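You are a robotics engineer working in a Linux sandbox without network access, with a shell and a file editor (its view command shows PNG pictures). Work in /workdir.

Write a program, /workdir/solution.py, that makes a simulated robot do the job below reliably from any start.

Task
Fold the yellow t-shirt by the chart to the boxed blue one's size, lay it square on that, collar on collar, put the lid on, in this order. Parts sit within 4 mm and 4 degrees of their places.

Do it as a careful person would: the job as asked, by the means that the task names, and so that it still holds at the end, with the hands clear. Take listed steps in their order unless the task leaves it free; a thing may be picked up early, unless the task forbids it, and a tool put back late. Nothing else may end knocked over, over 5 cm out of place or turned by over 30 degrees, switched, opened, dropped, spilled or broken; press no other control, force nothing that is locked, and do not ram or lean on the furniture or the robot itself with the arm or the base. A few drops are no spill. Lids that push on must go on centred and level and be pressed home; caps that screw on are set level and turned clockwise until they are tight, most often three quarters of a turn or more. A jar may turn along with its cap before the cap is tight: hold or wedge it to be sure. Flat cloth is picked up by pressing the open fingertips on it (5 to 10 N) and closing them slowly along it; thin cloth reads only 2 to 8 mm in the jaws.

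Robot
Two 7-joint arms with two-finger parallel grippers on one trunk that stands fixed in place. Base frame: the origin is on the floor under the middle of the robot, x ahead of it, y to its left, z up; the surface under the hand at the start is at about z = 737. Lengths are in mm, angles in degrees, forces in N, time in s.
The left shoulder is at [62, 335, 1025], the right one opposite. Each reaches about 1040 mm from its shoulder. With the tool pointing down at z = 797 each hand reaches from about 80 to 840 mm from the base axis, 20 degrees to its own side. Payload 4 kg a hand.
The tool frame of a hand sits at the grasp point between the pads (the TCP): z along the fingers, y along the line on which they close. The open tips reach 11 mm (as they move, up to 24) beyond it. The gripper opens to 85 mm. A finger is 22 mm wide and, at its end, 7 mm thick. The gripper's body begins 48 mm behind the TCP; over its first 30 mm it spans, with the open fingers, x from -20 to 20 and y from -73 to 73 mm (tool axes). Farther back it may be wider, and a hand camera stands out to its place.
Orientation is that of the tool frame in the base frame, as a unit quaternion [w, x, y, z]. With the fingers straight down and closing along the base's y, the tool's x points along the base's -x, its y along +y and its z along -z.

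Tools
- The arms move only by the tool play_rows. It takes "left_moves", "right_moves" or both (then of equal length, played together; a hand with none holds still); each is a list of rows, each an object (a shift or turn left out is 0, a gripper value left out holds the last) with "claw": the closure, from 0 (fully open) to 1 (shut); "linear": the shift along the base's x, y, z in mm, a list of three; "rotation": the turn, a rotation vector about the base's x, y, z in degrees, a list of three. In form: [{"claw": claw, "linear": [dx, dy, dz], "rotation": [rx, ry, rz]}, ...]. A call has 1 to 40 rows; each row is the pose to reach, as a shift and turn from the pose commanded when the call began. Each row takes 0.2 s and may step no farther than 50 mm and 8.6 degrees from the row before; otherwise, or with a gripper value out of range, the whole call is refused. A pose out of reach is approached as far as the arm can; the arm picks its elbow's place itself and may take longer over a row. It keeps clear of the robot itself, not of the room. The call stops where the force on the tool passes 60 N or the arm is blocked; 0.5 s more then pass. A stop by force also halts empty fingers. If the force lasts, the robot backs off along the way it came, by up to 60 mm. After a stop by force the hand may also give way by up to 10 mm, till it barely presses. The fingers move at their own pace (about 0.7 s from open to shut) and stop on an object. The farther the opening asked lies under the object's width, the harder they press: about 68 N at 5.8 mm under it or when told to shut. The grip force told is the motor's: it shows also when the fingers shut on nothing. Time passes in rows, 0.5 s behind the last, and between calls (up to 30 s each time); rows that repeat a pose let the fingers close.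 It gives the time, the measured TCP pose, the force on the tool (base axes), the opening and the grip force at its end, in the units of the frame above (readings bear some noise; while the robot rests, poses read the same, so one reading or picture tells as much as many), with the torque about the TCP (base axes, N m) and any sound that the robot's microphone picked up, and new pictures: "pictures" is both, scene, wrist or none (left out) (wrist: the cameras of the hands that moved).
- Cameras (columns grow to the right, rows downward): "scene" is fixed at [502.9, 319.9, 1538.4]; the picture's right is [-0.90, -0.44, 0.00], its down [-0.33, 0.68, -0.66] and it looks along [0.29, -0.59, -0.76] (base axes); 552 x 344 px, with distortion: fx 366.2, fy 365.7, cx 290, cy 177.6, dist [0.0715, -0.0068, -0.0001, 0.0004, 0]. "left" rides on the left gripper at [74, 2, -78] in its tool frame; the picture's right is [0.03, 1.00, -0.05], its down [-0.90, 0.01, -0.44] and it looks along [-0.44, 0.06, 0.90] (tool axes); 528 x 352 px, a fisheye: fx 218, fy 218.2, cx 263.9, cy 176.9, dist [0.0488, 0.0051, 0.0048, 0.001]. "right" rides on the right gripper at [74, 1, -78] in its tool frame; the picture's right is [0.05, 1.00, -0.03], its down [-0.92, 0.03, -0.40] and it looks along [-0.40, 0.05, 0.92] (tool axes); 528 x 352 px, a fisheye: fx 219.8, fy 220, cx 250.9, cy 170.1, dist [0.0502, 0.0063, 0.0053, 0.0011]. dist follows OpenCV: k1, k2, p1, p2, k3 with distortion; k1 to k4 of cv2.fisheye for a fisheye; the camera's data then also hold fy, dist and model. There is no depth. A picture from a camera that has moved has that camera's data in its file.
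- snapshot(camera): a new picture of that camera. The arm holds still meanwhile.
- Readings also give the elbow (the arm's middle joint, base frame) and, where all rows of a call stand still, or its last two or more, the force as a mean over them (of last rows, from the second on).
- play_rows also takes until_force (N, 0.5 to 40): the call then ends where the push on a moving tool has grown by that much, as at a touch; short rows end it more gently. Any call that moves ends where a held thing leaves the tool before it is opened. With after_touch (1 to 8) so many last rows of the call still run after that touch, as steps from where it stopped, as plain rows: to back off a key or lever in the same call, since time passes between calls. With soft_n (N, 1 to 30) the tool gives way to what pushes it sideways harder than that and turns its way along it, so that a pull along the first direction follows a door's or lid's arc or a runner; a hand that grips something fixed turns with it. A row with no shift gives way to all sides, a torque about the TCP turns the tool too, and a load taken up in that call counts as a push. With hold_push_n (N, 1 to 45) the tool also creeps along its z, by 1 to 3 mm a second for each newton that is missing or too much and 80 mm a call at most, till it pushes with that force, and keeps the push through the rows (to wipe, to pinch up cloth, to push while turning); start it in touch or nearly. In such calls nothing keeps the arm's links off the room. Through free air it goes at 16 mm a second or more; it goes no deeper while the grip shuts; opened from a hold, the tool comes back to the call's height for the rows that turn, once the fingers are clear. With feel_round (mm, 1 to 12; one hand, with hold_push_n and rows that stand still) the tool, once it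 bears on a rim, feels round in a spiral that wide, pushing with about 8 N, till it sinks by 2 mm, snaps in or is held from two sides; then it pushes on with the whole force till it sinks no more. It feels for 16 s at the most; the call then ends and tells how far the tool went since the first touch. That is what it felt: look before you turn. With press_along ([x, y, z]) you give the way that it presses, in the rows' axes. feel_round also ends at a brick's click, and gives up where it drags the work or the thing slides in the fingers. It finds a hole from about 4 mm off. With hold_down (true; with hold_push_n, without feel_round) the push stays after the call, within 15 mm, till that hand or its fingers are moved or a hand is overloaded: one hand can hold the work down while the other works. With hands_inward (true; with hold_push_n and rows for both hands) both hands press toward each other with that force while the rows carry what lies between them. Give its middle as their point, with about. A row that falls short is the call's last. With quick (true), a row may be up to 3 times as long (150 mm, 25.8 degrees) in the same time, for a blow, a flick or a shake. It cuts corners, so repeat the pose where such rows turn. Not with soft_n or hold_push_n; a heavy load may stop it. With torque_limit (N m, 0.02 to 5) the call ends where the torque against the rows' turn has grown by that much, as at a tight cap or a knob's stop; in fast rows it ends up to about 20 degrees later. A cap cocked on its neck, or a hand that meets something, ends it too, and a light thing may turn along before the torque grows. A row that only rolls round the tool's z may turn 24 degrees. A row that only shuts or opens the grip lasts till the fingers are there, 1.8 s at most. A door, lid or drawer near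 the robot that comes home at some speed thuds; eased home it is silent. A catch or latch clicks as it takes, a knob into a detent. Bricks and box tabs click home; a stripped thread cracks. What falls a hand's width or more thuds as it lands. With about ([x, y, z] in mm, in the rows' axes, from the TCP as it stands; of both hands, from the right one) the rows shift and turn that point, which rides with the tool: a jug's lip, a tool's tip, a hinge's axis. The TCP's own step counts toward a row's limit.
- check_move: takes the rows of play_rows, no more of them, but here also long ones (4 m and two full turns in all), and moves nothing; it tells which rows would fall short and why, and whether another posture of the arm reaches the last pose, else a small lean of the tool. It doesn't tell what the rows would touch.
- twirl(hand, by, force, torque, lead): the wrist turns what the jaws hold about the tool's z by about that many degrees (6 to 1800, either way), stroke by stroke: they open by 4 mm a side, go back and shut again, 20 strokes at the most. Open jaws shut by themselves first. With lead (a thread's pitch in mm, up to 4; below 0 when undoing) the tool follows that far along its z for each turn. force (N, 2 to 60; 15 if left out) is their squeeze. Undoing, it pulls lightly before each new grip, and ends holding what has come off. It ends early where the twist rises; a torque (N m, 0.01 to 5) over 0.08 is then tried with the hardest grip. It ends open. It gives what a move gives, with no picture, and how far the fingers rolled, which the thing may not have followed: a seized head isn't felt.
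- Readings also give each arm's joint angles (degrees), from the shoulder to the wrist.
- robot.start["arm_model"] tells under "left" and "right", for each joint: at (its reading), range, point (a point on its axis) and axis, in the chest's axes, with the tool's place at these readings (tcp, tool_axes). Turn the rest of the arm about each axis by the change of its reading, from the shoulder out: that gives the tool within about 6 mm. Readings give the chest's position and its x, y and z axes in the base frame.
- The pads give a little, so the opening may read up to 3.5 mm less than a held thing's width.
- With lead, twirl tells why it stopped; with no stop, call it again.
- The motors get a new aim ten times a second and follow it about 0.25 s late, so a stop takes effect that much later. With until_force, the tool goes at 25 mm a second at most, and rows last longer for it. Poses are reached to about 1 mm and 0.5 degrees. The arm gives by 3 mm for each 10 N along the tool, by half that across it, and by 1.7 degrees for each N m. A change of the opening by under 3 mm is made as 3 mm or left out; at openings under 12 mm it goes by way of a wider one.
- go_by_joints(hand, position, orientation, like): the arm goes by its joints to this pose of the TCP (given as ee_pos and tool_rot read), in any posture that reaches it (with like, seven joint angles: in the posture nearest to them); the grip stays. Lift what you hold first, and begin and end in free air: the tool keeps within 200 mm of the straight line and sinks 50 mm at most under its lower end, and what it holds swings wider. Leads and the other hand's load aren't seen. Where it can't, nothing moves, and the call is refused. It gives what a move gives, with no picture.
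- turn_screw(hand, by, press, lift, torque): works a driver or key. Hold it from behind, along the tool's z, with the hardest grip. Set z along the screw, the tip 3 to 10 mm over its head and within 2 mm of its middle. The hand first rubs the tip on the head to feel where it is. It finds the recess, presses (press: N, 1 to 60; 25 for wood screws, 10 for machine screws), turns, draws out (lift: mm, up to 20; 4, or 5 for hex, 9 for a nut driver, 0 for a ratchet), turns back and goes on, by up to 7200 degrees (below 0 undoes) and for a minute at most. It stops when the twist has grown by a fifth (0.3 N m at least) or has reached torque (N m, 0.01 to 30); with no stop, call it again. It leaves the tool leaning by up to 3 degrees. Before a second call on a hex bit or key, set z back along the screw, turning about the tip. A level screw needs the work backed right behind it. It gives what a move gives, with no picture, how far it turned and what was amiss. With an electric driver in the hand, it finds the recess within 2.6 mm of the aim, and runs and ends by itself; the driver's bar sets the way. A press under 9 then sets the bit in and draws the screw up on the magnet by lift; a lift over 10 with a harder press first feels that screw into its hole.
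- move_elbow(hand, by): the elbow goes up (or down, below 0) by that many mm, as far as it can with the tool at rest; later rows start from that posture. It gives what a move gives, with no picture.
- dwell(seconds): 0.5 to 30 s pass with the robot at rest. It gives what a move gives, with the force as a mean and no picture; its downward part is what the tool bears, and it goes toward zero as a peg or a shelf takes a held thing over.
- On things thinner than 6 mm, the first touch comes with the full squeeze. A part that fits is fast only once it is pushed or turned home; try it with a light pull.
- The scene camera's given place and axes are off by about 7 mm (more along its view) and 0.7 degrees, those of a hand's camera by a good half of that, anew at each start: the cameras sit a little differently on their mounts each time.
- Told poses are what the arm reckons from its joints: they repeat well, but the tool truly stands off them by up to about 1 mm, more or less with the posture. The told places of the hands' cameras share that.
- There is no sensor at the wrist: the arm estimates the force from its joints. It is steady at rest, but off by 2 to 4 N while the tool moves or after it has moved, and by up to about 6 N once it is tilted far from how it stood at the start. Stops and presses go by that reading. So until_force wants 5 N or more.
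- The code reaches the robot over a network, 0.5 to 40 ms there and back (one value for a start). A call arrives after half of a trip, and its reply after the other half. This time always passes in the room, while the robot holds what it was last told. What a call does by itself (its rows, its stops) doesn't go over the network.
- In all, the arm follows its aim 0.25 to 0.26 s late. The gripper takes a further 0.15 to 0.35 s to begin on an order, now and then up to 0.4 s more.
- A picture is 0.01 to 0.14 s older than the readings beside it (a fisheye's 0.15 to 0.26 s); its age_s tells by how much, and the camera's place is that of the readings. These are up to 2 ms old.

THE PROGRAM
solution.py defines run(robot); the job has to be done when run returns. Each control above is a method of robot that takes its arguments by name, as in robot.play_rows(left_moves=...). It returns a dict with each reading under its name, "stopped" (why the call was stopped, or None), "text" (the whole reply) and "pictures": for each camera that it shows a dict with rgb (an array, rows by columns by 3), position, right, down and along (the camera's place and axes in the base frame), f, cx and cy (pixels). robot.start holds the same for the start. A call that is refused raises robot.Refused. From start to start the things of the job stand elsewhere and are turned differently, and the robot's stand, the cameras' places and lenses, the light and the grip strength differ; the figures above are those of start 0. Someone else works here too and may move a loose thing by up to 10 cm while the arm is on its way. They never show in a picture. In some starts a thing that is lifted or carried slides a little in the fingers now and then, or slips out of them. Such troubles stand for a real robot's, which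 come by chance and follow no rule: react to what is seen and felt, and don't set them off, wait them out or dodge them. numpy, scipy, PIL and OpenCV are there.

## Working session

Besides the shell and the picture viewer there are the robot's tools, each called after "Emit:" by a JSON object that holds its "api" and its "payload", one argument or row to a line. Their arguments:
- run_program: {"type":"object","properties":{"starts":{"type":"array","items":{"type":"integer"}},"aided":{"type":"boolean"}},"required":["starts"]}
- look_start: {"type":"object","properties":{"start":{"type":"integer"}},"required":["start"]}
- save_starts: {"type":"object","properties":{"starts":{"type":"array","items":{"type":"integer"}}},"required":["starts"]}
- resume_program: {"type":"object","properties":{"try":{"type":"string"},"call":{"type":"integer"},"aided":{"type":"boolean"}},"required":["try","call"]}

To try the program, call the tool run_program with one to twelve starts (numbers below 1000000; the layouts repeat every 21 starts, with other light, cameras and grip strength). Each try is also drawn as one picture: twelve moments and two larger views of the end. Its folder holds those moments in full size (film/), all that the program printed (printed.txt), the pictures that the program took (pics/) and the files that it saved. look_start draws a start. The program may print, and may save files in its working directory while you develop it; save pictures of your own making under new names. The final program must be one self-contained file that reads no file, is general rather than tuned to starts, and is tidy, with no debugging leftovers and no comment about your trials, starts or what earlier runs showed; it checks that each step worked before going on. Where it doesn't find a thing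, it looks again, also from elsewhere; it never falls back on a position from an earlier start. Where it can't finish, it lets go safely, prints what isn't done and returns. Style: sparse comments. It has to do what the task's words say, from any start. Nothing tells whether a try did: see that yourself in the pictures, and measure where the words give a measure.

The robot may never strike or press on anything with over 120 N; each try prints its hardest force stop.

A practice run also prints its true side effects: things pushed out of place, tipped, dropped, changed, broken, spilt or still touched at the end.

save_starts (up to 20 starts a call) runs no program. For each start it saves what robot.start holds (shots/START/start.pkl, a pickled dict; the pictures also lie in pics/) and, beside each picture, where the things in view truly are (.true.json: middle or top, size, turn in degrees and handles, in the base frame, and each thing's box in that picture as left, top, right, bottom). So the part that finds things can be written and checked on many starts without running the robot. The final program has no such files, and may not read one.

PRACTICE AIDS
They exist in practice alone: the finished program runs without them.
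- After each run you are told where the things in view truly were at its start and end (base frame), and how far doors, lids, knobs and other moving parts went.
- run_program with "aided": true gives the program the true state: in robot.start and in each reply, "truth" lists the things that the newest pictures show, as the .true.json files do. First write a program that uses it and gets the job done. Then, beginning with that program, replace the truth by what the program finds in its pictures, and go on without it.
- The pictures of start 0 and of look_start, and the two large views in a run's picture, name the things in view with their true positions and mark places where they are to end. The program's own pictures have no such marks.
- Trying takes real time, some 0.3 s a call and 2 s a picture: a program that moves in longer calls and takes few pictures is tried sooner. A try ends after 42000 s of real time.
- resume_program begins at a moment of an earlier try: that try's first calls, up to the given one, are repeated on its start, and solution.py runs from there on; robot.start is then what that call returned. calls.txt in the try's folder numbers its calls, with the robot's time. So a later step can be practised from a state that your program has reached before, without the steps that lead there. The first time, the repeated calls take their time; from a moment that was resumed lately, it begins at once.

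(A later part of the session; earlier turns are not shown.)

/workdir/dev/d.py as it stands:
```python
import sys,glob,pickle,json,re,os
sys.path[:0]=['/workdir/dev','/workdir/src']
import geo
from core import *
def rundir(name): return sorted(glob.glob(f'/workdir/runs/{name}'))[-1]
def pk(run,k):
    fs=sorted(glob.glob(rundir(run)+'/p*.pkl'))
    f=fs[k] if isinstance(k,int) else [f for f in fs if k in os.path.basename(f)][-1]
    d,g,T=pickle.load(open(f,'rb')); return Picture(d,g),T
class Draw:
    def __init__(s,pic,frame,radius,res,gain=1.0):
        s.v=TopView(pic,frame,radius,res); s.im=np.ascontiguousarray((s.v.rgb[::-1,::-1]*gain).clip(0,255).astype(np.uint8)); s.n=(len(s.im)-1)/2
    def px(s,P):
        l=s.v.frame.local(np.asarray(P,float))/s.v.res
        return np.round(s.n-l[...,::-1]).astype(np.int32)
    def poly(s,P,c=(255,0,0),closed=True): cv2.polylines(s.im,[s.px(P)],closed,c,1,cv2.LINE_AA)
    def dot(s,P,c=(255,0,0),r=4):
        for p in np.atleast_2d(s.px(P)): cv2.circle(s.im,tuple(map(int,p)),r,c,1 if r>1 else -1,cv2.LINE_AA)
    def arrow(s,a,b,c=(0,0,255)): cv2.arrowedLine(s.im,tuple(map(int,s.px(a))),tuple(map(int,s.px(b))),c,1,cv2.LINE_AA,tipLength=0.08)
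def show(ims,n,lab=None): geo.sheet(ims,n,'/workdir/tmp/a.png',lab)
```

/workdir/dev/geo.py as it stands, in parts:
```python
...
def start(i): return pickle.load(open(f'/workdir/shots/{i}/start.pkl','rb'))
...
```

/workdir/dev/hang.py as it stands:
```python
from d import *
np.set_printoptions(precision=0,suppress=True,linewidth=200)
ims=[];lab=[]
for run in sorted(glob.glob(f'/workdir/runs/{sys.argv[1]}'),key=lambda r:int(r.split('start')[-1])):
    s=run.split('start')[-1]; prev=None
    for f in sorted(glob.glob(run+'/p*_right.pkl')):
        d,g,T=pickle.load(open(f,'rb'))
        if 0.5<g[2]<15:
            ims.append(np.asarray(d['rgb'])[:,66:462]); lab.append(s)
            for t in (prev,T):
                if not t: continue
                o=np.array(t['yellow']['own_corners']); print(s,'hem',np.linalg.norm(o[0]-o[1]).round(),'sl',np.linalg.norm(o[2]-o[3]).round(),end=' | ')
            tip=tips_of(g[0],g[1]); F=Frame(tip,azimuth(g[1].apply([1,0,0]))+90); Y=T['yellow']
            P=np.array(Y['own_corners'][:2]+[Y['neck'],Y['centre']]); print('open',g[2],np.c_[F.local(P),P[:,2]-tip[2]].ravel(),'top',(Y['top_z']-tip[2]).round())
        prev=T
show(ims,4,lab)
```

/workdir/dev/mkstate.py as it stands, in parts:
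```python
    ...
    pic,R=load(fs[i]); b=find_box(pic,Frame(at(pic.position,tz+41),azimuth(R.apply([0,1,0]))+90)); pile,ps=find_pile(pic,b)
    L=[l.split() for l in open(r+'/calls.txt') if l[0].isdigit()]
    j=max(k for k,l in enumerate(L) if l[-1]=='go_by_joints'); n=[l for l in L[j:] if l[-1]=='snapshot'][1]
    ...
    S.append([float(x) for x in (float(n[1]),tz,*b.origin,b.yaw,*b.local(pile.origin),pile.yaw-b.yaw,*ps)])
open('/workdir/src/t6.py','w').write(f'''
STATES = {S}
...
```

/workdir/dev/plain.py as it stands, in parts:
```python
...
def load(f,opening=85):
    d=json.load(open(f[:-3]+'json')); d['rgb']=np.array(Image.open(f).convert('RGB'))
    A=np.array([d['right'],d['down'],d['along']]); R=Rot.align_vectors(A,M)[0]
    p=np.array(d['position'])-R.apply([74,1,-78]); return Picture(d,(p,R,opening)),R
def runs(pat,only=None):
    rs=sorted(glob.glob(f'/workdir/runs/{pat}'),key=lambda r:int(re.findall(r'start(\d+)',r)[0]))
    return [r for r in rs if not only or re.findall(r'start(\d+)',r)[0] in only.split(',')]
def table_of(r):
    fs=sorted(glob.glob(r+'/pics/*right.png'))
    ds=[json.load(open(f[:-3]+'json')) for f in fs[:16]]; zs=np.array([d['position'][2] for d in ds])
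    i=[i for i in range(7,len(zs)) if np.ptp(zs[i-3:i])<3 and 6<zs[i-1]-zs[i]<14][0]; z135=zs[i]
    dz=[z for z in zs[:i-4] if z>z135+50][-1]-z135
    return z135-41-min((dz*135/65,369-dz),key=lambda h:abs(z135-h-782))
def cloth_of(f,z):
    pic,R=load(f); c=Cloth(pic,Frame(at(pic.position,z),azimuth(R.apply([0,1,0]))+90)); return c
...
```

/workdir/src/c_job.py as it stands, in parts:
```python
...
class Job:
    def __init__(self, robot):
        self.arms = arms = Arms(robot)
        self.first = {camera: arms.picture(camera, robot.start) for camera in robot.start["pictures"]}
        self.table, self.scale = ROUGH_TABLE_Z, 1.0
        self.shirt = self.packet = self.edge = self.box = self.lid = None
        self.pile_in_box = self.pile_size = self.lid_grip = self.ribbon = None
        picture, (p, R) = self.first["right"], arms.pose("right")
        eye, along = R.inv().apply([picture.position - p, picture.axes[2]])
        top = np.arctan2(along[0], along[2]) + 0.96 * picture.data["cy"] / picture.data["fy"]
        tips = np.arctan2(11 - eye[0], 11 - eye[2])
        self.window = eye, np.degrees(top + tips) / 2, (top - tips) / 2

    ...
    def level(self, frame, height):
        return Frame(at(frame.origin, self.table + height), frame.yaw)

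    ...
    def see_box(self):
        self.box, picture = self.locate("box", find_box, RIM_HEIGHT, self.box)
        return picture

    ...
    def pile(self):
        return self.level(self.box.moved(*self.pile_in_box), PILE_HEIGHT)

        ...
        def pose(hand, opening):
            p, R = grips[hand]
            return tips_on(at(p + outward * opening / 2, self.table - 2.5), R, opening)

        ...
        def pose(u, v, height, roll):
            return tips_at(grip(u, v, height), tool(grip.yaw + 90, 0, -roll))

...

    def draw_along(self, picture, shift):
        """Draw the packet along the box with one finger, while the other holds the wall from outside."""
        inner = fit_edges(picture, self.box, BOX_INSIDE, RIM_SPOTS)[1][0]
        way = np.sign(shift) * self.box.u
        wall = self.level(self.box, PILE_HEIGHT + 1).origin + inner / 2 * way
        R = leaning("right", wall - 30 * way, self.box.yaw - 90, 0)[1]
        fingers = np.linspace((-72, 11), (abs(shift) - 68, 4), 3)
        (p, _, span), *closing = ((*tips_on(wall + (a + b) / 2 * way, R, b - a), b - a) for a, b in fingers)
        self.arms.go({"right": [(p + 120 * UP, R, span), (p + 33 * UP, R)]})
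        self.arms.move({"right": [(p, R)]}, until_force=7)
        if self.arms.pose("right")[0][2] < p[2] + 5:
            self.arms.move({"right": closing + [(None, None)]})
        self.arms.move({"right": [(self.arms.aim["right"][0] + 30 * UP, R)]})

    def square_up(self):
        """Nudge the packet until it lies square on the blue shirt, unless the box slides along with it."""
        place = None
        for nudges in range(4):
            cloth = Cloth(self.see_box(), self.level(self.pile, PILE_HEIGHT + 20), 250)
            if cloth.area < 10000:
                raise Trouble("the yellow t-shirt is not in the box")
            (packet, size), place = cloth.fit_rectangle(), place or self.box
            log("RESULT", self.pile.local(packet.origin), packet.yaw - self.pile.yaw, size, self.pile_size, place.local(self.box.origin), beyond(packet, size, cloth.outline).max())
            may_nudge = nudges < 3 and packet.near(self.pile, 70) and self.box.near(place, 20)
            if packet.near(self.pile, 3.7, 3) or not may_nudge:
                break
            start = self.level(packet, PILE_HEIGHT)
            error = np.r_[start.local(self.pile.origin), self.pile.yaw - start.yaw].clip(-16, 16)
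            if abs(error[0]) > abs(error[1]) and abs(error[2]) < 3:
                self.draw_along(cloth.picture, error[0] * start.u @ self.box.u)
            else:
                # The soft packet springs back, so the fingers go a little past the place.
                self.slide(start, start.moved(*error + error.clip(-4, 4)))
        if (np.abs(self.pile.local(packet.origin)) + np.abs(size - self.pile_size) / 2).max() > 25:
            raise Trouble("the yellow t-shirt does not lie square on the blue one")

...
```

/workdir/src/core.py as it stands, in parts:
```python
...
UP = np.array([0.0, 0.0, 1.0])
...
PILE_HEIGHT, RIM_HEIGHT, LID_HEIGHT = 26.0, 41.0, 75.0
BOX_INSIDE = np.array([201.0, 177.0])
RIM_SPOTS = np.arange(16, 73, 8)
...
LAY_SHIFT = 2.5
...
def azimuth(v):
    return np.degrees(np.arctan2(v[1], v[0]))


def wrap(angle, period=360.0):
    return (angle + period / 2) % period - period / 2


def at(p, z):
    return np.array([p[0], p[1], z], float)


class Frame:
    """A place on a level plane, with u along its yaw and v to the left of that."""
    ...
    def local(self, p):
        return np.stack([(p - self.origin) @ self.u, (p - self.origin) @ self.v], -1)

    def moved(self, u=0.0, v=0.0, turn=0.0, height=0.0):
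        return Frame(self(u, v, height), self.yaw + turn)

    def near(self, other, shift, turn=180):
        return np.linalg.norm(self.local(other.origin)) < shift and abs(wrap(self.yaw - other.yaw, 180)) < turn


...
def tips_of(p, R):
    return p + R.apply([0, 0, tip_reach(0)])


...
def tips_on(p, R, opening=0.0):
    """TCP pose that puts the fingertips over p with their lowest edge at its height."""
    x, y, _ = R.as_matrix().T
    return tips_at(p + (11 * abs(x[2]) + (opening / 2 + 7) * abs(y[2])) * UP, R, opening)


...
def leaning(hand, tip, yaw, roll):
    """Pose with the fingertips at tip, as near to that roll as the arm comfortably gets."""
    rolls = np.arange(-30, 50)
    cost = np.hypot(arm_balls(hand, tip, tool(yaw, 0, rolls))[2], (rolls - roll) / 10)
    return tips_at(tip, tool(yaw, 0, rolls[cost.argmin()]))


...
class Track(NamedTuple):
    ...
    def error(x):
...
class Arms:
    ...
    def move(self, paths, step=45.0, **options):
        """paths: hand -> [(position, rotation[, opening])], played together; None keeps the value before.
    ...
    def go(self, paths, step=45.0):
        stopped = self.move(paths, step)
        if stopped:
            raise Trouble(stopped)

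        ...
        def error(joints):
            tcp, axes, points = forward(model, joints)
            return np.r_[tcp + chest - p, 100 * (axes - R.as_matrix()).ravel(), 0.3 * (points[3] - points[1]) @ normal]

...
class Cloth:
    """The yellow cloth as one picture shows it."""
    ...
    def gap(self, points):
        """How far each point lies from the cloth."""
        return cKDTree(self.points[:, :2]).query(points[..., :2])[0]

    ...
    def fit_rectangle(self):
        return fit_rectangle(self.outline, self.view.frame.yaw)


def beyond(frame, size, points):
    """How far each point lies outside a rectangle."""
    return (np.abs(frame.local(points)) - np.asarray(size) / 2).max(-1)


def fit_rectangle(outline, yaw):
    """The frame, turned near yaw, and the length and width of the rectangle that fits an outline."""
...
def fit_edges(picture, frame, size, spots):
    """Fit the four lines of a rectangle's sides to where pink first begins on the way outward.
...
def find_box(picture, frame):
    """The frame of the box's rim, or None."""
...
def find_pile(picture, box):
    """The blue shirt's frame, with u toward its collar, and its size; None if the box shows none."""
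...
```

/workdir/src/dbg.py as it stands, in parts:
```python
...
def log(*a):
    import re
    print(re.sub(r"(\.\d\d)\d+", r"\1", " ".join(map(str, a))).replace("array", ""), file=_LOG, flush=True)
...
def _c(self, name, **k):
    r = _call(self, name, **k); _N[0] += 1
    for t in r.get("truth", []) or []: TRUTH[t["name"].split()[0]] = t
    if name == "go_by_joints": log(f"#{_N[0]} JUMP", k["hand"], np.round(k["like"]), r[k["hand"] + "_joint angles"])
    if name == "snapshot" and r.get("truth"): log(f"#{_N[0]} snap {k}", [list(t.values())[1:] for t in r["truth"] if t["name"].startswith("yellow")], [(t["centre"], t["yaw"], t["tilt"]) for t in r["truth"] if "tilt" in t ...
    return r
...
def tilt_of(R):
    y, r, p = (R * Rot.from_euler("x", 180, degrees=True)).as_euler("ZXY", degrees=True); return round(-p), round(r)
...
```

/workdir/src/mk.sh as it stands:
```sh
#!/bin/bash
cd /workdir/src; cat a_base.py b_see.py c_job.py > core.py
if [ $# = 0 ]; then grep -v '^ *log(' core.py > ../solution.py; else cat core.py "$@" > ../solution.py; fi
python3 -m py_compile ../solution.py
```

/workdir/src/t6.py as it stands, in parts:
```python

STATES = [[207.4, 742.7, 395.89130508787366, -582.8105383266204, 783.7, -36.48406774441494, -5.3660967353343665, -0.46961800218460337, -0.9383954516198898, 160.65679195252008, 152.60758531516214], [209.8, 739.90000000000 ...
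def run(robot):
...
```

View /workdir/tmp/a.png

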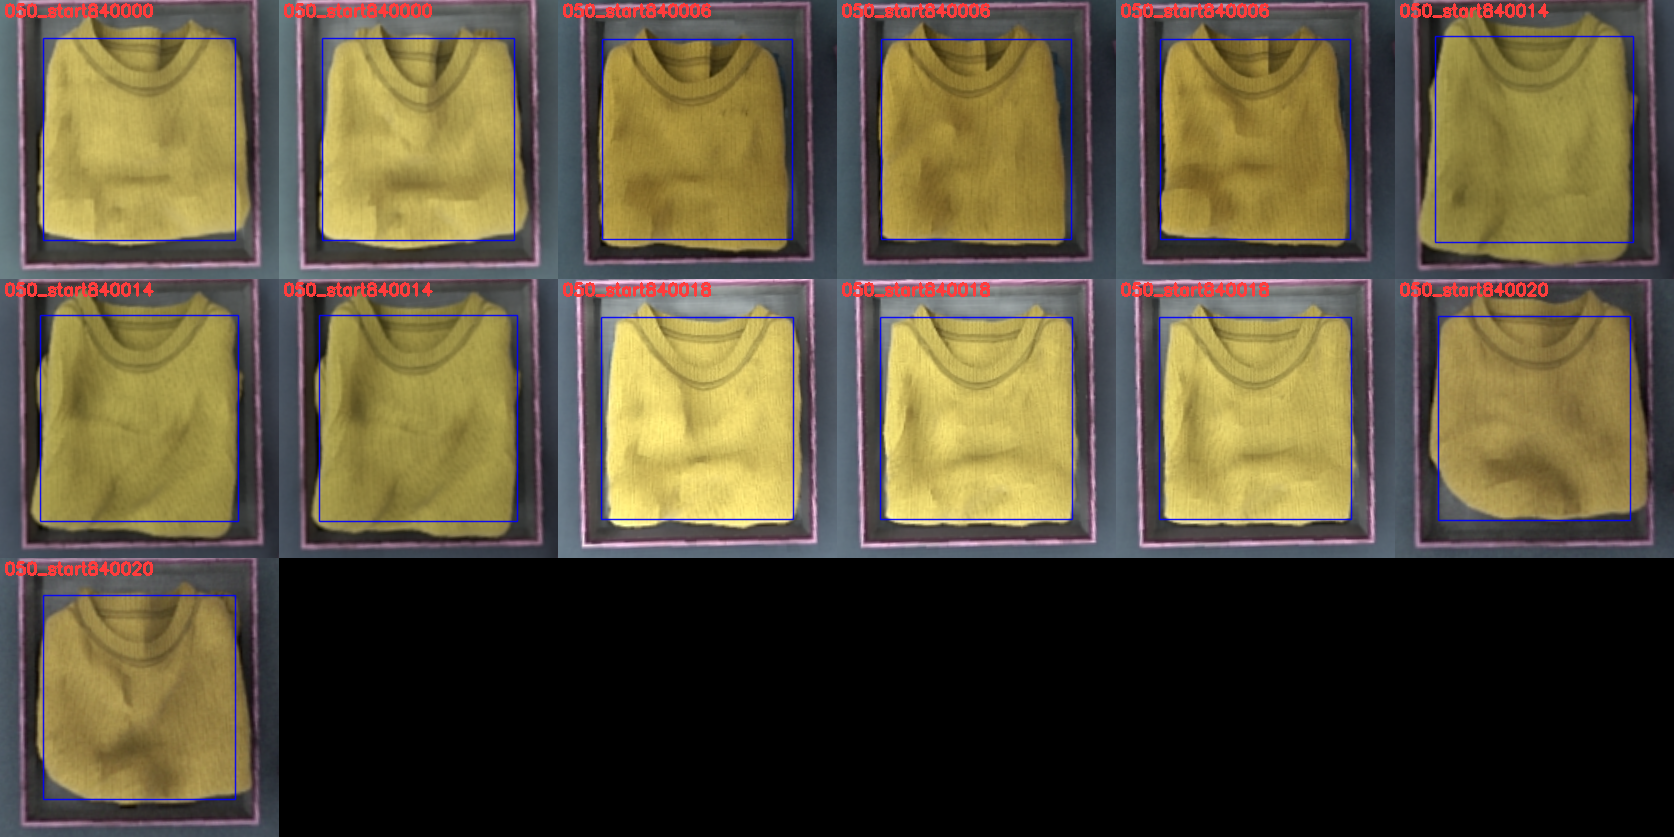

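```bash
cd /workdir/dev; cat > mkstates.py <<'E'
from plain import *
import ast
src=open('/workdir/src/t6.py').read(); line=[l for l in src.splitlines() if l.startswith('STATES')][0]; S=ast.literal_eval(line.split('=',1)[1].strip())
for name in sys.argv[1:]:
    r='/workdir/runs/'+name
    fs=sorted(glob.glob(r+'/pics/*right.png')); tz=table_of(r)
    zs=np.array([json.load(open(f[:-3]+'json'))['position'][2] for f in fs])
    i=[i for i in range(7,len(zs)) if np.ptp(zs[i-3:i])<3 and 6<zs[i-1]-zs[i]<14][0]
    pic,R=load(fs[i]); b=find_box(pic,Frame(at(pic.position,tz+41),azimuth(R.apply([0,1,0]))+90)); pile,ps=find_pile(pic,b)
    calls=[l.split() for l in open(r+'/calls.txt') if l[0].isdigit()]
    j=[k for k,c in enumerate(calls) if c[3]=='go_by_joints'][-1]
    c=[c for c in calls[j:] if c[3]=='snapshot'][1]
    print(name,c)
    S.append([round(float(x),2) for x in (c[1],tz,*b.origin,b.yaw,*b.local(pile.origin),pile.yaw-b.yaw,*ps)])
open('/workdir/src/t6.py','w').write(src.replace(line,'STATES = '+repr(S)))
E
python3 mkstates.py 050_start840000 050_start840020 050_start840006
cd ../src; python3 - <<'E'
s=open('c_job.py').read()
a=s.index('    def draw_along')
b=s.index('    def square_up')
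s=s[:a]+'''    def draw_along(self, picture, v, shift):
        """Draw a side of the packet along the box with one finger, while the other holds the wall from outside."""
        inner = fit_edges(picture, self.box, BOX_INSIDE, RIM_SPOTS)[1][0]
        way = np.sign(shift) * self.box.u
        wall = self.level(self.box, PILE_HEIGHT + 1)(0, v) + inner / 2 * way
        R = leaning("right", wall - 30 * way, self.box.yaw - 90, 0)[1]
        fingers = np.linspace((-72, 11), (abs(shift) - 68, 4), 3)
        (p, _, span), *closing = ((*tips_on(wall + (a + b) / 2 * way, R, b - a), b - a) for a, b in fingers)
        self.arms.go({"right": [(p + 50 * UP, R, span), (p + 33 * UP, R)]})
        self.arms.move({"right": [(p, R)]}, until_force=7)
        if self.arms.pose("right")[0][2] < p[2] + 5:
            self.arms.move({"right": closing + [(None, None)]})
        self.arms.move({"right": [(self.arms.aim["right"][0] + 45 * UP, R)]})

'''+s[b:]
s=s.replace('''                self.draw_along(cloth.picture, error[0] * start.u @ self.box.u)
''','''                for v in (-45, 45):
                    self.draw_along(cloth.picture, v, error[0] * start.u @ self.box.u - v * np.radians(error[2]))
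''')
open('c_job.py','w').write(s)
E
./mk.sh dbg.py t6.py
```

```text
050_start840000 ['105', '188.1', 's', 'snapshot']
050_start840020 ['135', '223.9', 's', 'snapshot']
050_start840006 ['116', '207.8', 's', 'snapshot']
```

Emit:
{"api": "resume_program", "payload": {
  "try": "050_start840000",
  "call": 105
}}

```text
start 840000: the program ran to its end; ended at 233 s after 32 calls; force stops 0; side effects: none; picture: runs/051_start840000/film.png
truly, at the start (base frame, mm): yellow baby t-shirt middle [732.0, 55.0, 740.0], its own corners (two of the hem, then the upper outer ends) [[552.0, -65.0, 748.0], [552.0, 187.0, 741.0], [824.0, 262.0, 740.0], [809.0, -155.0, 738.0]], the middle of its top edge [891.0, 51.0, 739.0], 100% lying open; white bow lid middle [622.0, -568.0, 789.0], turned -85.0 degrees; folded blue baby t-shirt middle [659.0, -270.0, 754.0]; baby gift box middle [661.0, -269.0, 757.0], turned -94.0 degrees
truly, at the end (base frame, mm): yellow baby t-shirt middle [650.0, -270.0, 773.0], its own corners (two of the hem, then the upper outer ends) [[749.0, -229.0, 777.0], [739.0, -340.0, 772.0], [668.0, -235.0, 772.0], [652.0, -300.0, 762.0]], the middle of its top edge [735.0, -279.0, 784.0], 28% lying open; white bow lid middle [622.0, -568.0, 789.0], turned -85.0 degrees; folded blue baby t-shirt middle [660.0, -270.0, 752.0]; baby gift box middle [663.0, -269.0, 757.0], turned -94.0 degrees
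```

Emit:
{"api": "resume_program", "payload": {
  "try": "050_start840020",
  "call": 135
}}

```text
start 840020: the program ran to its end; ended at 288 s after 44 calls; force stops 0; side effects: none; picture: runs/052_start840020/film.png
truly, at the start (base frame, mm): yellow baby t-shirt middle [643.0, -275.0, 751.0], its own corners (two of the hem, then the upper outer ends) [[425.0, -286.0, 749.0], [572.0, -61.0, 752.0], [671.0, -210.0, 761.0], [612.0, -495.0, 750.0]], the middle of its top edge [784.0, -356.0, 749.0], 92% lying open; white bow lid middle [277.0, -769.0, 799.0], turned -159.0 degrees; folded blue baby t-shirt middle [456.0, -555.0, 764.0]; baby gift box middle [458.0, -555.0, 768.0], turned -121.0 degrees
truly, at the end (base frame, mm): yellow baby t-shirt middle [454.0, -551.0, 783.0], its own corners (two of the hem, then the upper outer ends) [[567.0, -550.0, 774.0], [493.0, -656.0, 784.0], [467.0, -523.0, 794.0], [449.0, -568.0, 776.0]], the middle of its top edge [531.0, -591.0, 791.0], 29% lying open; white bow lid middle [277.0, -769.0, 799.0], turned -159.0 degrees; folded blue baby t-shirt middle [460.0, -551.0, 762.0]; baby gift box middle [466.0, -551.0, 768.0], turned -118.0 degrees
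```

Emit:
{"api": "resume_program", "payload": {
  "try": "039_start210006",
  "call": 115
}}

```text
start 210006: the program ran to its end; ended at 265 s after 44 calls; force stops 0; side effects: none; picture: runs/053_start210006/film.png
truly, at the start (base frame, mm): yellow baby t-shirt middle [718.0, 85.0, 746.0], its own corners (two of the hem, then the upper outer ends) [[524.0, -30.0, 744.0], [618.0, 137.0, 765.0], [807.0, 291.0, 743.0], [790.0, -125.0, 745.0]], the middle of its top edge [872.0, 80.0, 744.0], 95% lying open; white bow lid middle [670.0, -517.0, 793.0], turned -76.0 degrees; folded blue baby t-shirt middle [681.0, -263.0, 759.0]; baby gift box middle [683.0, -262.0, 762.0], turned -93.0 degrees
truly, at the end (base frame, mm): yellow baby t-shirt middle [669.0, -260.0, 777.0], its own corners (two of the hem, then the upper outer ends) [[769.0, -220.0, 777.0], [750.0, -306.0, 770.0], [678.0, -230.0, 780.0], [670.0, -298.0, 769.0]], the middle of its top edge [754.0, -264.0, 782.0], 27% lying open; white bow lid middle [670.0, -517.0, 793.0], turned -76.0 degrees; folded blue baby t-shirt middle [674.0, -264.0, 757.0]; baby gift box middle [680.0, -262.0, 762.0], turned -92.0 degrees
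```

Emit:
{"api": "resume_program", "payload": {
  "try": "041_start630011",
  "call": 119
}}

```text
start 630011: the program ran to its end; ended at 246 s after 25 calls; force stops 0; side effects: none; picture: runs/054_start630011/film.png
truly, at the start (base frame, mm): yellow baby t-shirt middle [671.0, -281.0, 743.0], its own corners (two of the hem, then the upper outer ends) [[604.0, -247.0, 749.0], [586.0, -71.0, 744.0], [853.0, -155.0, 740.0], [623.0, -503.0, 742.0]], the middle of its top edge [800.0, -370.0, 741.0], 97% lying open; white bow lid middle [310.0, -735.0, 788.0], turned -126.0 degrees; folded blue baby t-shirt middle [436.0, -544.0, 755.0]; baby gift box middle [438.0, -544.0, 758.0], turned -131.0 degrees
truly, at the end (base frame, mm): yellow baby t-shirt middle [425.0, -536.0, 775.0], its own corners (two of the hem, then the upper outer ends) [[507.0, -568.0, 773.0], [459.0, -615.0, 769.0], [467.0, -508.0, 776.0], [407.0, -573.0, 773.0]], the middle of its top edge [486.0, -606.0, 767.0], 27% lying open; white bow lid middle [310.0, -735.0, 788.0], turned -126.0 degrees; folded blue baby t-shirt middle [433.0, -542.0, 754.0]; baby gift box middle [434.0, -542.0, 758.0], turned -131.0 degrees
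```

```bash
cd /workdir/runs; for d in 051_* 052_* 053_* 054_*; do echo $d; grep -E "RESULT|>>> slide|draw_along.*stopped" $d/log.txt | cut -c1-130; done; cd /workdir; cat > dev/ba.py <<'E'
import glob,sys
from PIL import Image
rows=[]
for r in sys.argv[1:]:
    fs=sorted(glob.glob(f'/workdir/runs/{r}_*/pics/*right.png'))[4:]
    rows.append([Image.open(f).crop((120,0,390,240)).resize((450,400),Image.LANCZOS) for f in (fs[0],fs[-1])])
S=Image.new('RGB',(450*len(rows),800))
for i,r in enumerate(rows):
    for j,im in enumerate(r): S.paste(im,(450*i,400*j))
S.save('/workdir/tmp/a.png')
E
python3 dev/ba.py 051 052 053 054
```

```text
051_start840000
RESULT [ 4.  -2.8] 0.53 [169.4 163.7] [162.2 153.9] [0. 0.] 9.68
RESULT [-3.  -3.1] -0.60 [166.4 158.3] [162.2 153.9] [1.4 0.4] 5.30
#24 >>> slide
RESULT [-2.5 -0.7] 1.42 [166.5 157.7] [162.2 153.9] [1.2 0.2] 6.36
052_start840020
RESULT [ 7.7 -2.8] 2.90 [172.8 164.3] [162.6 154. ] [0. 0.] 6.29
RESULT [-5.  -4.9] -2.30 [166.2 162.6] [162.6 154. ] [2.3 0.9] 6.30
#24 >>> slide
RESULT [-4.9 -3.2] -1.49 [166.1 164.2] [162.6 154. ] [9.  8.5] 9.03
RESULT [ 0.8 -2.5] -0.70 [164.  164.4] [162.6 154. ] [5.3 8.1] 9.65
053_start210006
RESULT [11.8  5.4] 0.47 [165.7 150. ] [160.6 152.9] [0. 0.] 9.21
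RESULT [-3.6  1.6] -1.00 [158.6 152.3] [160.6 152.9] [ 3.6 -0.2] 9.55
RESULT [ 1.9 -0. ] -3.26 [158.9 149.6] [160.6 152.9] [-0.9 -0.6] 8.90
#36 >>> slide
RESULT [1.6 0.2] -0.83 [158.8 151.2] [160.6 152.9] [-3.1  0.2] 7.65
054_start630011
RESULT [-5.6 -1.6] -2.89 [168.5 150. ] [160.5 152.8] [0. 0.] 7.68
RESULT [ 1.  -1.5] -2.52 [169.1 147.5] [160.5 152.8] [-2.9 -0.3] 6.92
```

View /workdir/tmp/a.png

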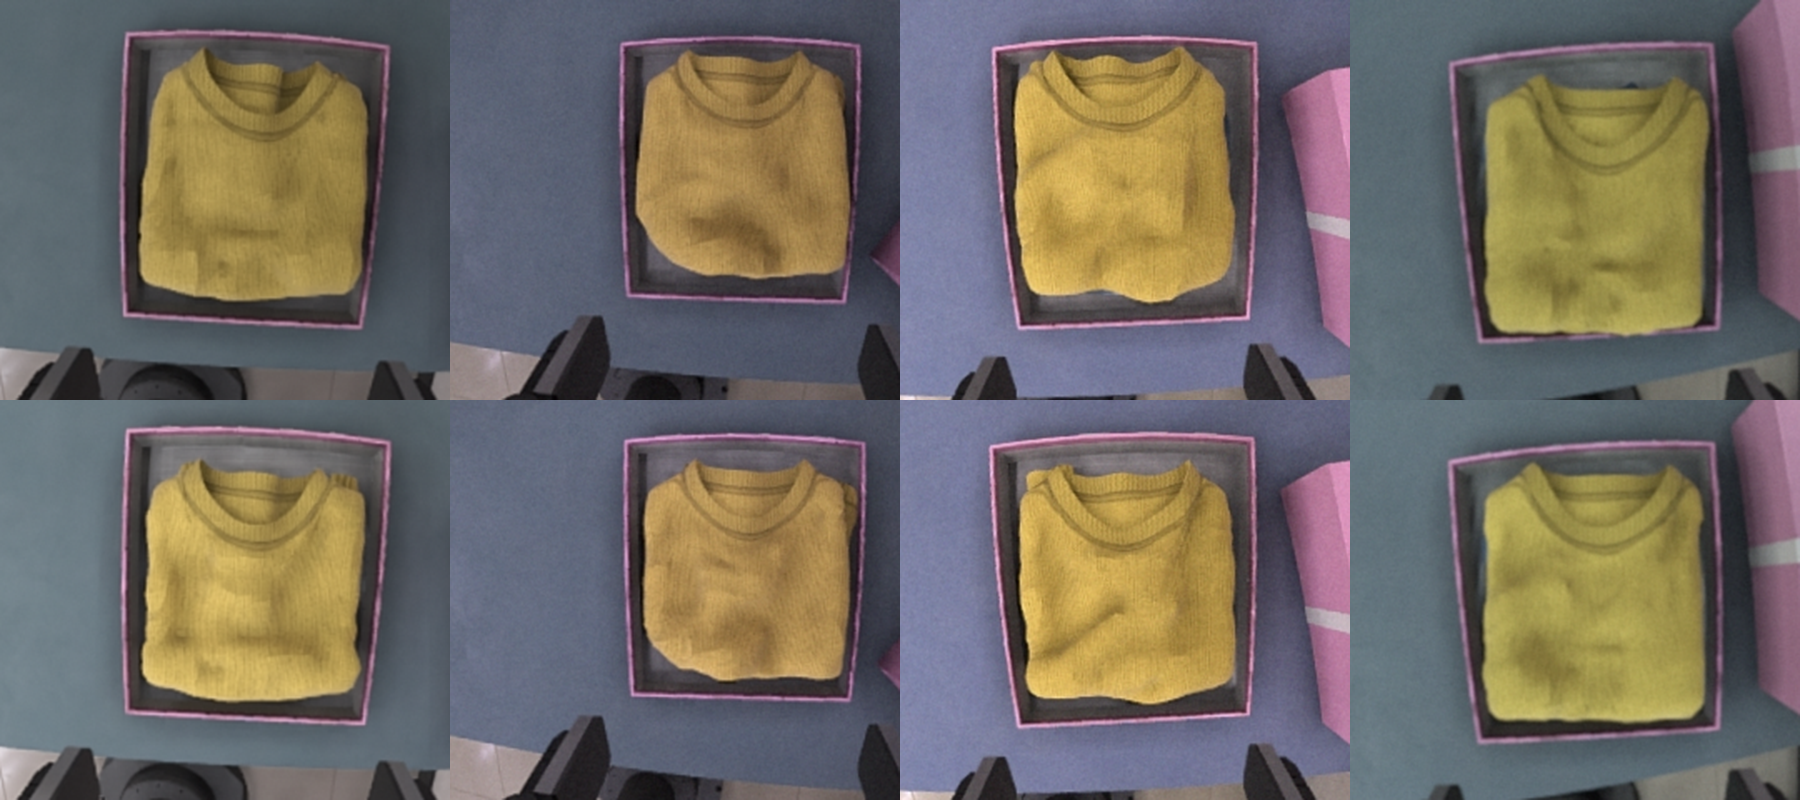

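```bash
cd /workdir/dev; cat stages.py | head -30; cat pics.py | head -20; ls ../runs/050_start840020/pics/*.png | xargs -n1 basename | tr '\n' ' '
```

```text
from plain import *
ims=[];labs=[]
for r in runs(*sys.argv[1:3]):
    tz=table_of(r); fs=sorted(glob.glob(r+'/pics/*t.png'))[2:]
    L=[i for i,f in enumerate(fs) if 'left' in f]
    pair=lambda i: [j for j in (i-1,i,i+1) if abs(int(os.path.basename(fs[j])[:3])-int(os.path.basename(fs[i])[:3]))<=1]
    sel=[(min(pair(i))-1,h) for i,h in zip(L[-3:],(3,3,7))]+[(max(pair(L[-1]))+2,14)]
    for i,h in sel:
        c=cloth_of(fs[i],tz+h); f,s=c.fit_rectangle(); D=Draw(c.picture,Frame(f.origin,c.view.frame.yaw),230,1.25)
        if h>3: D.poly(f(*(np.array([(1,1),(1,-1),(-1,-1),(-1,1)])*s/2).T))
        ims.append(D.im); labs.append(f"{os.path.basename(r)} {s.round()}")
show(ims,4,labs)
import sys,glob
sys.path.insert(0,'/workdir/dev')
from geo import *
run=sorted(glob.glob(f'/workdir/runs/{sys.argv[1]}*'))[-1]
fs=sorted(glob.glob(run+'/pics/*.png'))
if len(sys.argv)>2: 
    import re
    fs=[f for f in fs if re.search(sys.argv[2],os.path.basename(f))]
sheet([np.array(Image.open(f).convert('RGB')) for f in fs],3,'/workdir/tmp/a.png',[os.path.basename(f) for f in fs])
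000_left.png 000_right.png 000_scene.png 005_right.png 009_right.png 018_right.png 022_right.png 025_right.png 029_right.png 032_right.png 036_right.png 039_right.png 043_right.png 054_left.png 055_right.png 063_right.png 068_left.png 069_right.png 077_right.png 082_left.png 083_right.png 093_right.png 097_right.png 102_left.png 103_right.png 113_right.png 116_right.png 121_left.png 122_right.png 128_left.png 129_right.png 136_right.png 140_right.png 148_right.png 158_right.png 165_right.png 174_right.png 177_right.png 180_right.png 187_right.png 192_right.png 201_right.png 
```

```bash
cd /workdir/dev; python3 pics.py 050_start840020 '^(077|093|113|136|148|158|165|174|201)'
```

```text
(no output)
```

View /workdir/tmp/a.png

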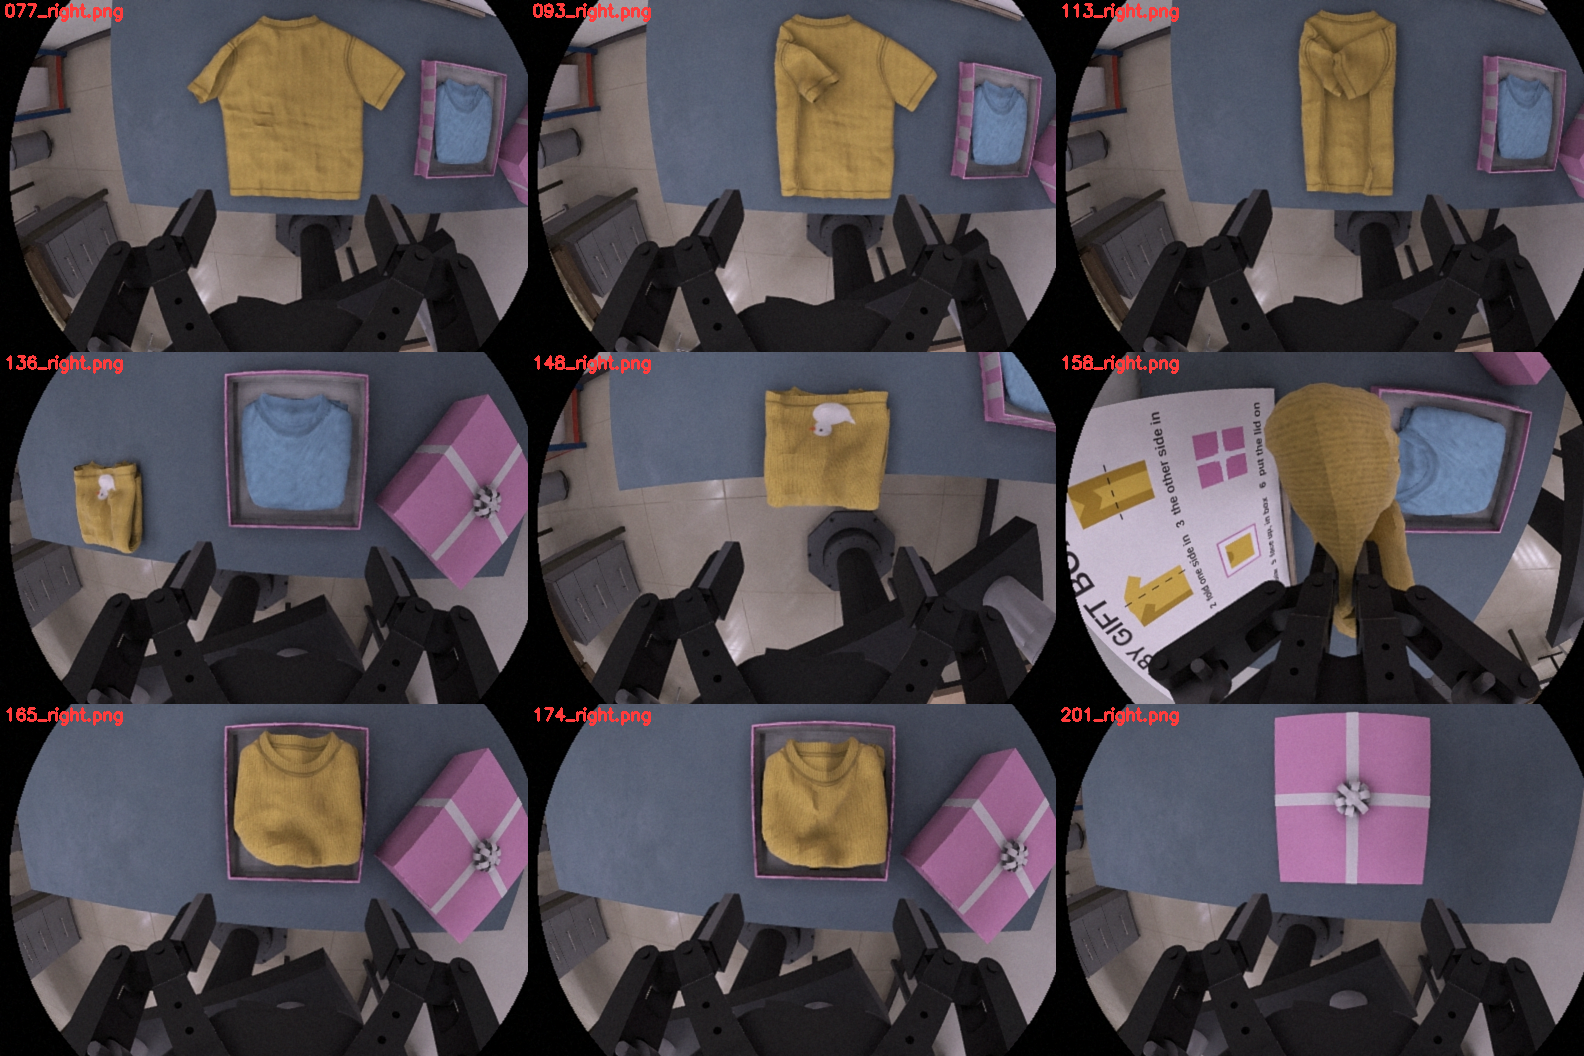

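```bash
cd /workdir/dev; cat > corners.py <<'E'
from plain import *
from multiprocessing import Pool
def one(r):
    fs=sorted(glob.glob(r+'/pics/*right.png')); tz=table_of(r)
    def boxin(f):
        pic,R=load(f); return pic,find_box(pic,Frame(at(pic.position,tz+41),azimuth(R.apply([0,1,0]))+90))
    zs=np.array([json.load(open(f[:-3]+'json'))['position'][2] for f in fs])
    i=[i for i in range(7,len(zs)) if np.ptp(zs[i-3:i])<3 and 6<zs[i-1]-zs[i]<14][0]
    pic0,b0=boxin(fs[i]); pile,ps=find_pile(pic0,b0)
    for f,z in list(zip(fs,zs))[i+1:]:
        if abs(z-zs[i])>3: continue
        pic,b=boxin(f)
        if not b or not b.near(Frame(pic.position),60): continue
        b=Frame(b.origin,b0.yaw+wrap(b.yaw-b0.yaw,180)); P=b.moved(*b0.local(pile.origin),pile.yaw-b0.yaw,5); c=Cloth(pic,P,130)
        if c.area>10000:
            k,s=c.fit_rectangle(); g=c.gap(k(*(np.array([(-1,1),(-1,-1),(1,1),(1,-1)])*s/2).T))
            D=Draw(pic,P,112,0.8)
            return os.path.basename(r),g,c.area/np.prod(s),P.local(k.origin),D.im
rs=sum((runs(p) for p in sys.argv[1:]),[])
res=sorted(filter(None,Pool(4).map(one,rs)),key=lambda x:-x[1][:2].max())
for n,g,a,o,_ in res[:18]: print(n,int(n.split('start')[1])%21,g,round(a,3),o)
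print(len(res),np.percentile([x[1][:2].max() for x in res],(10,50,90)))
show([x[4] for x in res[:18]],6,[x[0] for x in res[:18]])
E
nproc; time python3 corners.py '037_*' '038_*' '039_*' '040_*' '041_*' '050_*'
```

```text
2
038_start3005 2 [17.  25.6 12.5 10.1] 0.958 [0.9 5.9]
050_start840020 20 [25.3  8.8 19.9 16.9] 0.957 [ 8.  -3.1]
037_start90 6 [ 9.4 22.4  9.1  8.9] 0.984 [7.1 2.5]
041_start630012 12 [ 2.3 18.3 10.5 13.5] 0.983 [5.6 1.6]
039_start210000 0 [ 7.2 14.  11.6 13.1] 0.987 [ 1.4 -0.9]
040_start420002 2 [13.7  7.4 10.7 16.7] 0.982 [ 3.4 -2.1]
039_start210008 8 [ 5.1 13.1 11.3 10.3] 0.99 [ 0.7 -1. ]
041_start630004 4 [12.9  5.6 21.7 16.4] 0.971 [0.8 0.6]
050_start840000 0 [ 8.8 12.6 18.6 16.8] 0.969 [ 4.  -2.8]
039_start210010 10 [12.4 11.8 11.2 14.9] 0.982 [1.9 2.2]
037_start75 12 [ 5.5 12.   9.  17.5] 0.984 [ 1.7 -1.8]
037_start77 14 [ 6.1 11.  10.  12. ] 0.994 [6.2 1.1]
041_start630006 6 [ 7.8 10.  15.1 14.4] 0.984 [-0.8  2.5]
039_start210009 9 [ 4.7  9.9 16.  12. ] 0.994 [4. 2.]
041_start630003 3 [ 3.5  9.8 14.1  7.3] 1.002 [-2.   1.7]
040_start420006 6 [ 7.6  9.8 16.2 10.8] 0.994 [ 5.3 -0.5]
039_start210012 12 [ 9.5  9.7 12.5 10.2] 0.993 [ 6.4 -2.1]
041_start630007 7 [ 4.8  9.6 11.4 11.9] 0.997 [-5.3 -3.4]
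72 [ 5.3  7.9 12.9]
real	0m38.638s
user	1m14.031s
sys	0m1.406s
```

View /workdir/tmp/a.png

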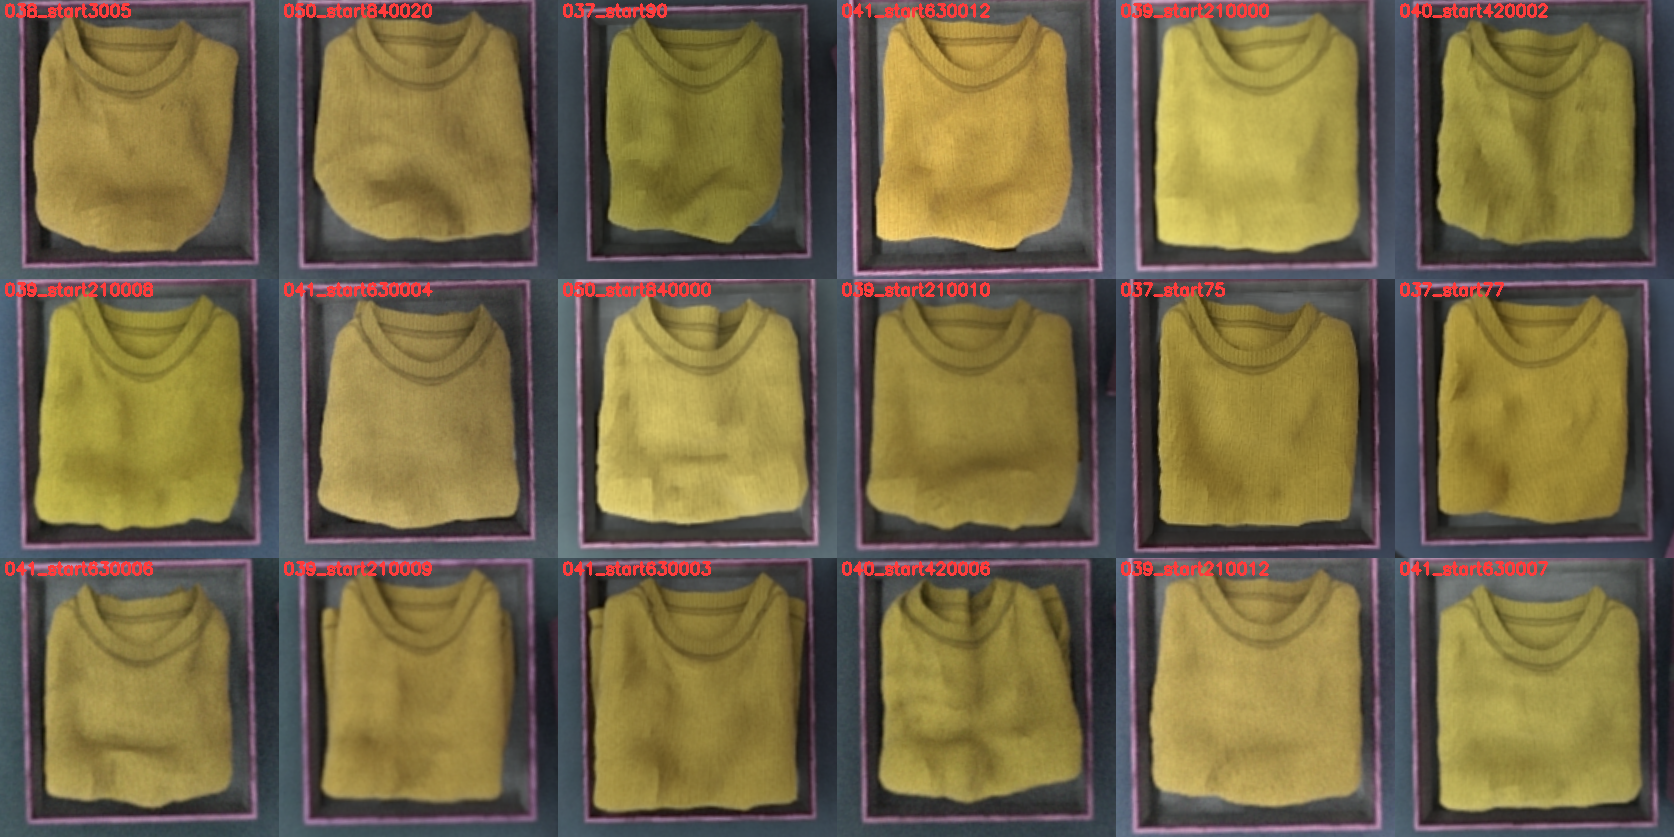

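```bash
cd /workdir/src; python3 - <<'E'
s=open('c_job.py').read()
s=s.replace("(abs(shift) - 68, 4), 3)","(0.7 * abs(shift) - 69.5, 5), 3)")
open('c_job.py','w').write(s)
E
cd ../dev; cat > mkhang.py <<'E'
from plain import *
S=[]
for name in sys.argv[1:]:
    r='/workdir/runs/'+name
    fs=sorted(glob.glob(r+'/pics/*right.png')); tz=table_of(r)
    zs=np.array([json.load(open(f[:-3]+'json'))['position'][2] for f in fs])
    i=[i for i in range(7,len(zs)) if np.ptp(zs[i-3:i])<3 and 6<zs[i-1]-zs[i]<14][0]
    pic,R=load(fs[i]); b=find_box(pic,Frame(at(pic.position,tz+41),azimuth(R.apply([0,1,0]))+90)); pile,ps=find_pile(pic,b)
    calls=[l.split() for l in open(r+'/calls.txt') if l[0].isdigit()]
    j=[k for k,c in enumerate(calls) if c[3]=='go_by_joints'][-1]
    allp=sorted(glob.glob(r+'/pics/*.png'))[3:]; n=sum(c[3]=='snapshot' for c in calls[:j])
    L=max(cloth_of(f,tz+14).fit_rectangle()[1][0] for f in allp[n-2:n])
    c=[c for c in calls[j:] if c[3]=='snapshot'][0]
    cam=json.load(open(allp[n][:-3]+'json'))['position']
    print(name,c,L,allp[n])
    S.append([round(float(x),2) for x in (*cam,tz,*b.local(pile.origin),pile.yaw-b.yaw,*ps,L)])
open('/workdir/src/hang.py','w').write('\nSTATES = '+repr(S)+'\n')
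E
python3 mkhang.py 050_start840020 038_start3005 037_start90 041_start630012 050_start840009 050_start840011 050_start840014
cat > ../src/t7.py <<'E'

def run(robot):
    s = min(STATES, key=lambda s: np.linalg.norm(np.array(s[:3]) - robot.start["pictures"]["right"]["position"]))
    self = Job(robot); self.arms.shut["right"] = True
    self.table, self.pile_in_box, self.pile_size, length = s[3], s[4:7], np.array(s[7:9]), s[9]
    p, R = self.arms.pose("right"); tip = tips_of(p, R)
    pile = self.level(Frame(tip, azimuth(R.apply([1, 0, 0])) + 90).moved(-150), PILE_HEIGHT)
    free = tip[2] - pile.origin[2] - 62
    self.box = self.level(pile.moved(turn=-s[6]).moved(-s[4], -s[5]), RIM_HEIGHT); self.edge = self.box.moved(-150); self.packet = self.box
    log("STATE", free, length, self.pile, pile, tilt_of(R))
    def pose(u, height, roll):
        return leaning("right", self.pile(u, 0, height), self.pile.yaw - 90, roll)
    end = length / 2 + LAY_SHIFT - free
    self.arms.move({"right": [pose(*x) for x in PATH(end, free)]}, step=20)
    p, R = self.arms.aim["right"]; log("STATE", tilt_of(R))
    self.arms.move({"right": [(p - R.apply([0, 0, back]), R, 34) for back in (0, 0, 30, 80)]}, step=15)
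    cloth = Cloth(self.see_box(), self.level(self.pile, PILE_HEIGHT + 20), 250)
    packet, size = cloth.fit_rectangle()
    log("RESULT", self.pile.local(packet.origin), packet.yaw - self.pile.yaw, size, "corners", cloth.gap(packet(*(np.array([(-1,1),(-1,-1),(1,1),(1,-1)])*size/2).T)), beyond(packet, size, cloth.outline).max())
E
cat > ../src/v.py <<'E'
def PATH(end, free): return [(150, free + 22, 0), (90, free + 10, 10), (end + 62, 0.85 * free, 20), (end + 30, 0.65 * free, 35), (end + 5, 48, 45), (end, 26, 40)]
E
cd ../src; ./mk.sh dbg.py hang.py t7.py v.py
```

```text
050_start840020 ['129', '210.8', 's', 'snapshot'] 165.52194426009987 /workdir/runs/050_start840020/pics/158_right.png
038_start3005 ['109', '194.6', 's', 'snapshot'] 159.89255567642022 /workdir/runs/038_start3005/pics/134_right.png
037_start90 ['109', '189.0', 's', 'snapshot'] 160.96050208444873 /workdir/runs/037_start90/pics/134_right.png
041_start630012 ['99', '174.1', 's', 'snapshot'] 169.01445882523925 /workdir/runs/041_start630012/pics/123_right.png
050_start840009 ['99', '165.6', 's', 'snapshot'] 168.0918484821222 /workdir/runs/050_start840009/pics/123_right.png
050_start840011 ['113', '193.2', 's', 'snapshot'] 164.4741760686801 /workdir/runs/050_start840011/pics/138_right.png
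050_start840014 ['99', '170.0', 's', 'snapshot'] 173.7962420112983 /workdir/runs/050_start840014/pics/122_right.png
```

Emit:
{"api": "resume_program", "payload": {
  "try": "050_start840020",
  "call": 129
}}

```text
start 840020: the program ran to its end; ended at 224 s after 6 calls; force stops 0; side effects: none; picture: runs/055_start840020/film.png
truly, at the start (base frame, mm): yellow baby t-shirt middle [643.0, -275.0, 751.0], its own corners (two of the hem, then the upper outer ends) [[425.0, -286.0, 749.0], [572.0, -61.0, 752.0], [671.0, -210.0, 761.0], [612.0, -495.0, 750.0]], the middle of its top edge [784.0, -356.0, 749.0], 92% lying open; white bow lid middle [277.0, -769.0, 799.0], turned -159.0 degrees; folded blue baby t-shirt middle [456.0, -555.0, 764.0]; baby gift box middle [458.0, -555.0, 768.0], turned -121.0 degrees
truly, at the end (base frame, mm): yellow baby t-shirt middle [449.0, -556.0, 790.0], its own corners (two of the hem, then the upper outer ends) [[563.0, -555.0, 779.0], [491.0, -660.0, 780.0], [462.0, -529.0, 802.0], [442.0, -572.0, 779.0]], the middle of its top edge [530.0, -600.0, 797.0], 28% lying open; white bow lid middle [277.0, -769.0, 799.0], turned -159.0 degrees; folded blue baby t-shirt middle [456.0, -555.0, 764.0]; baby gift box middle [458.0, -555.0, 768.0], turned -121.0 degrees
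```

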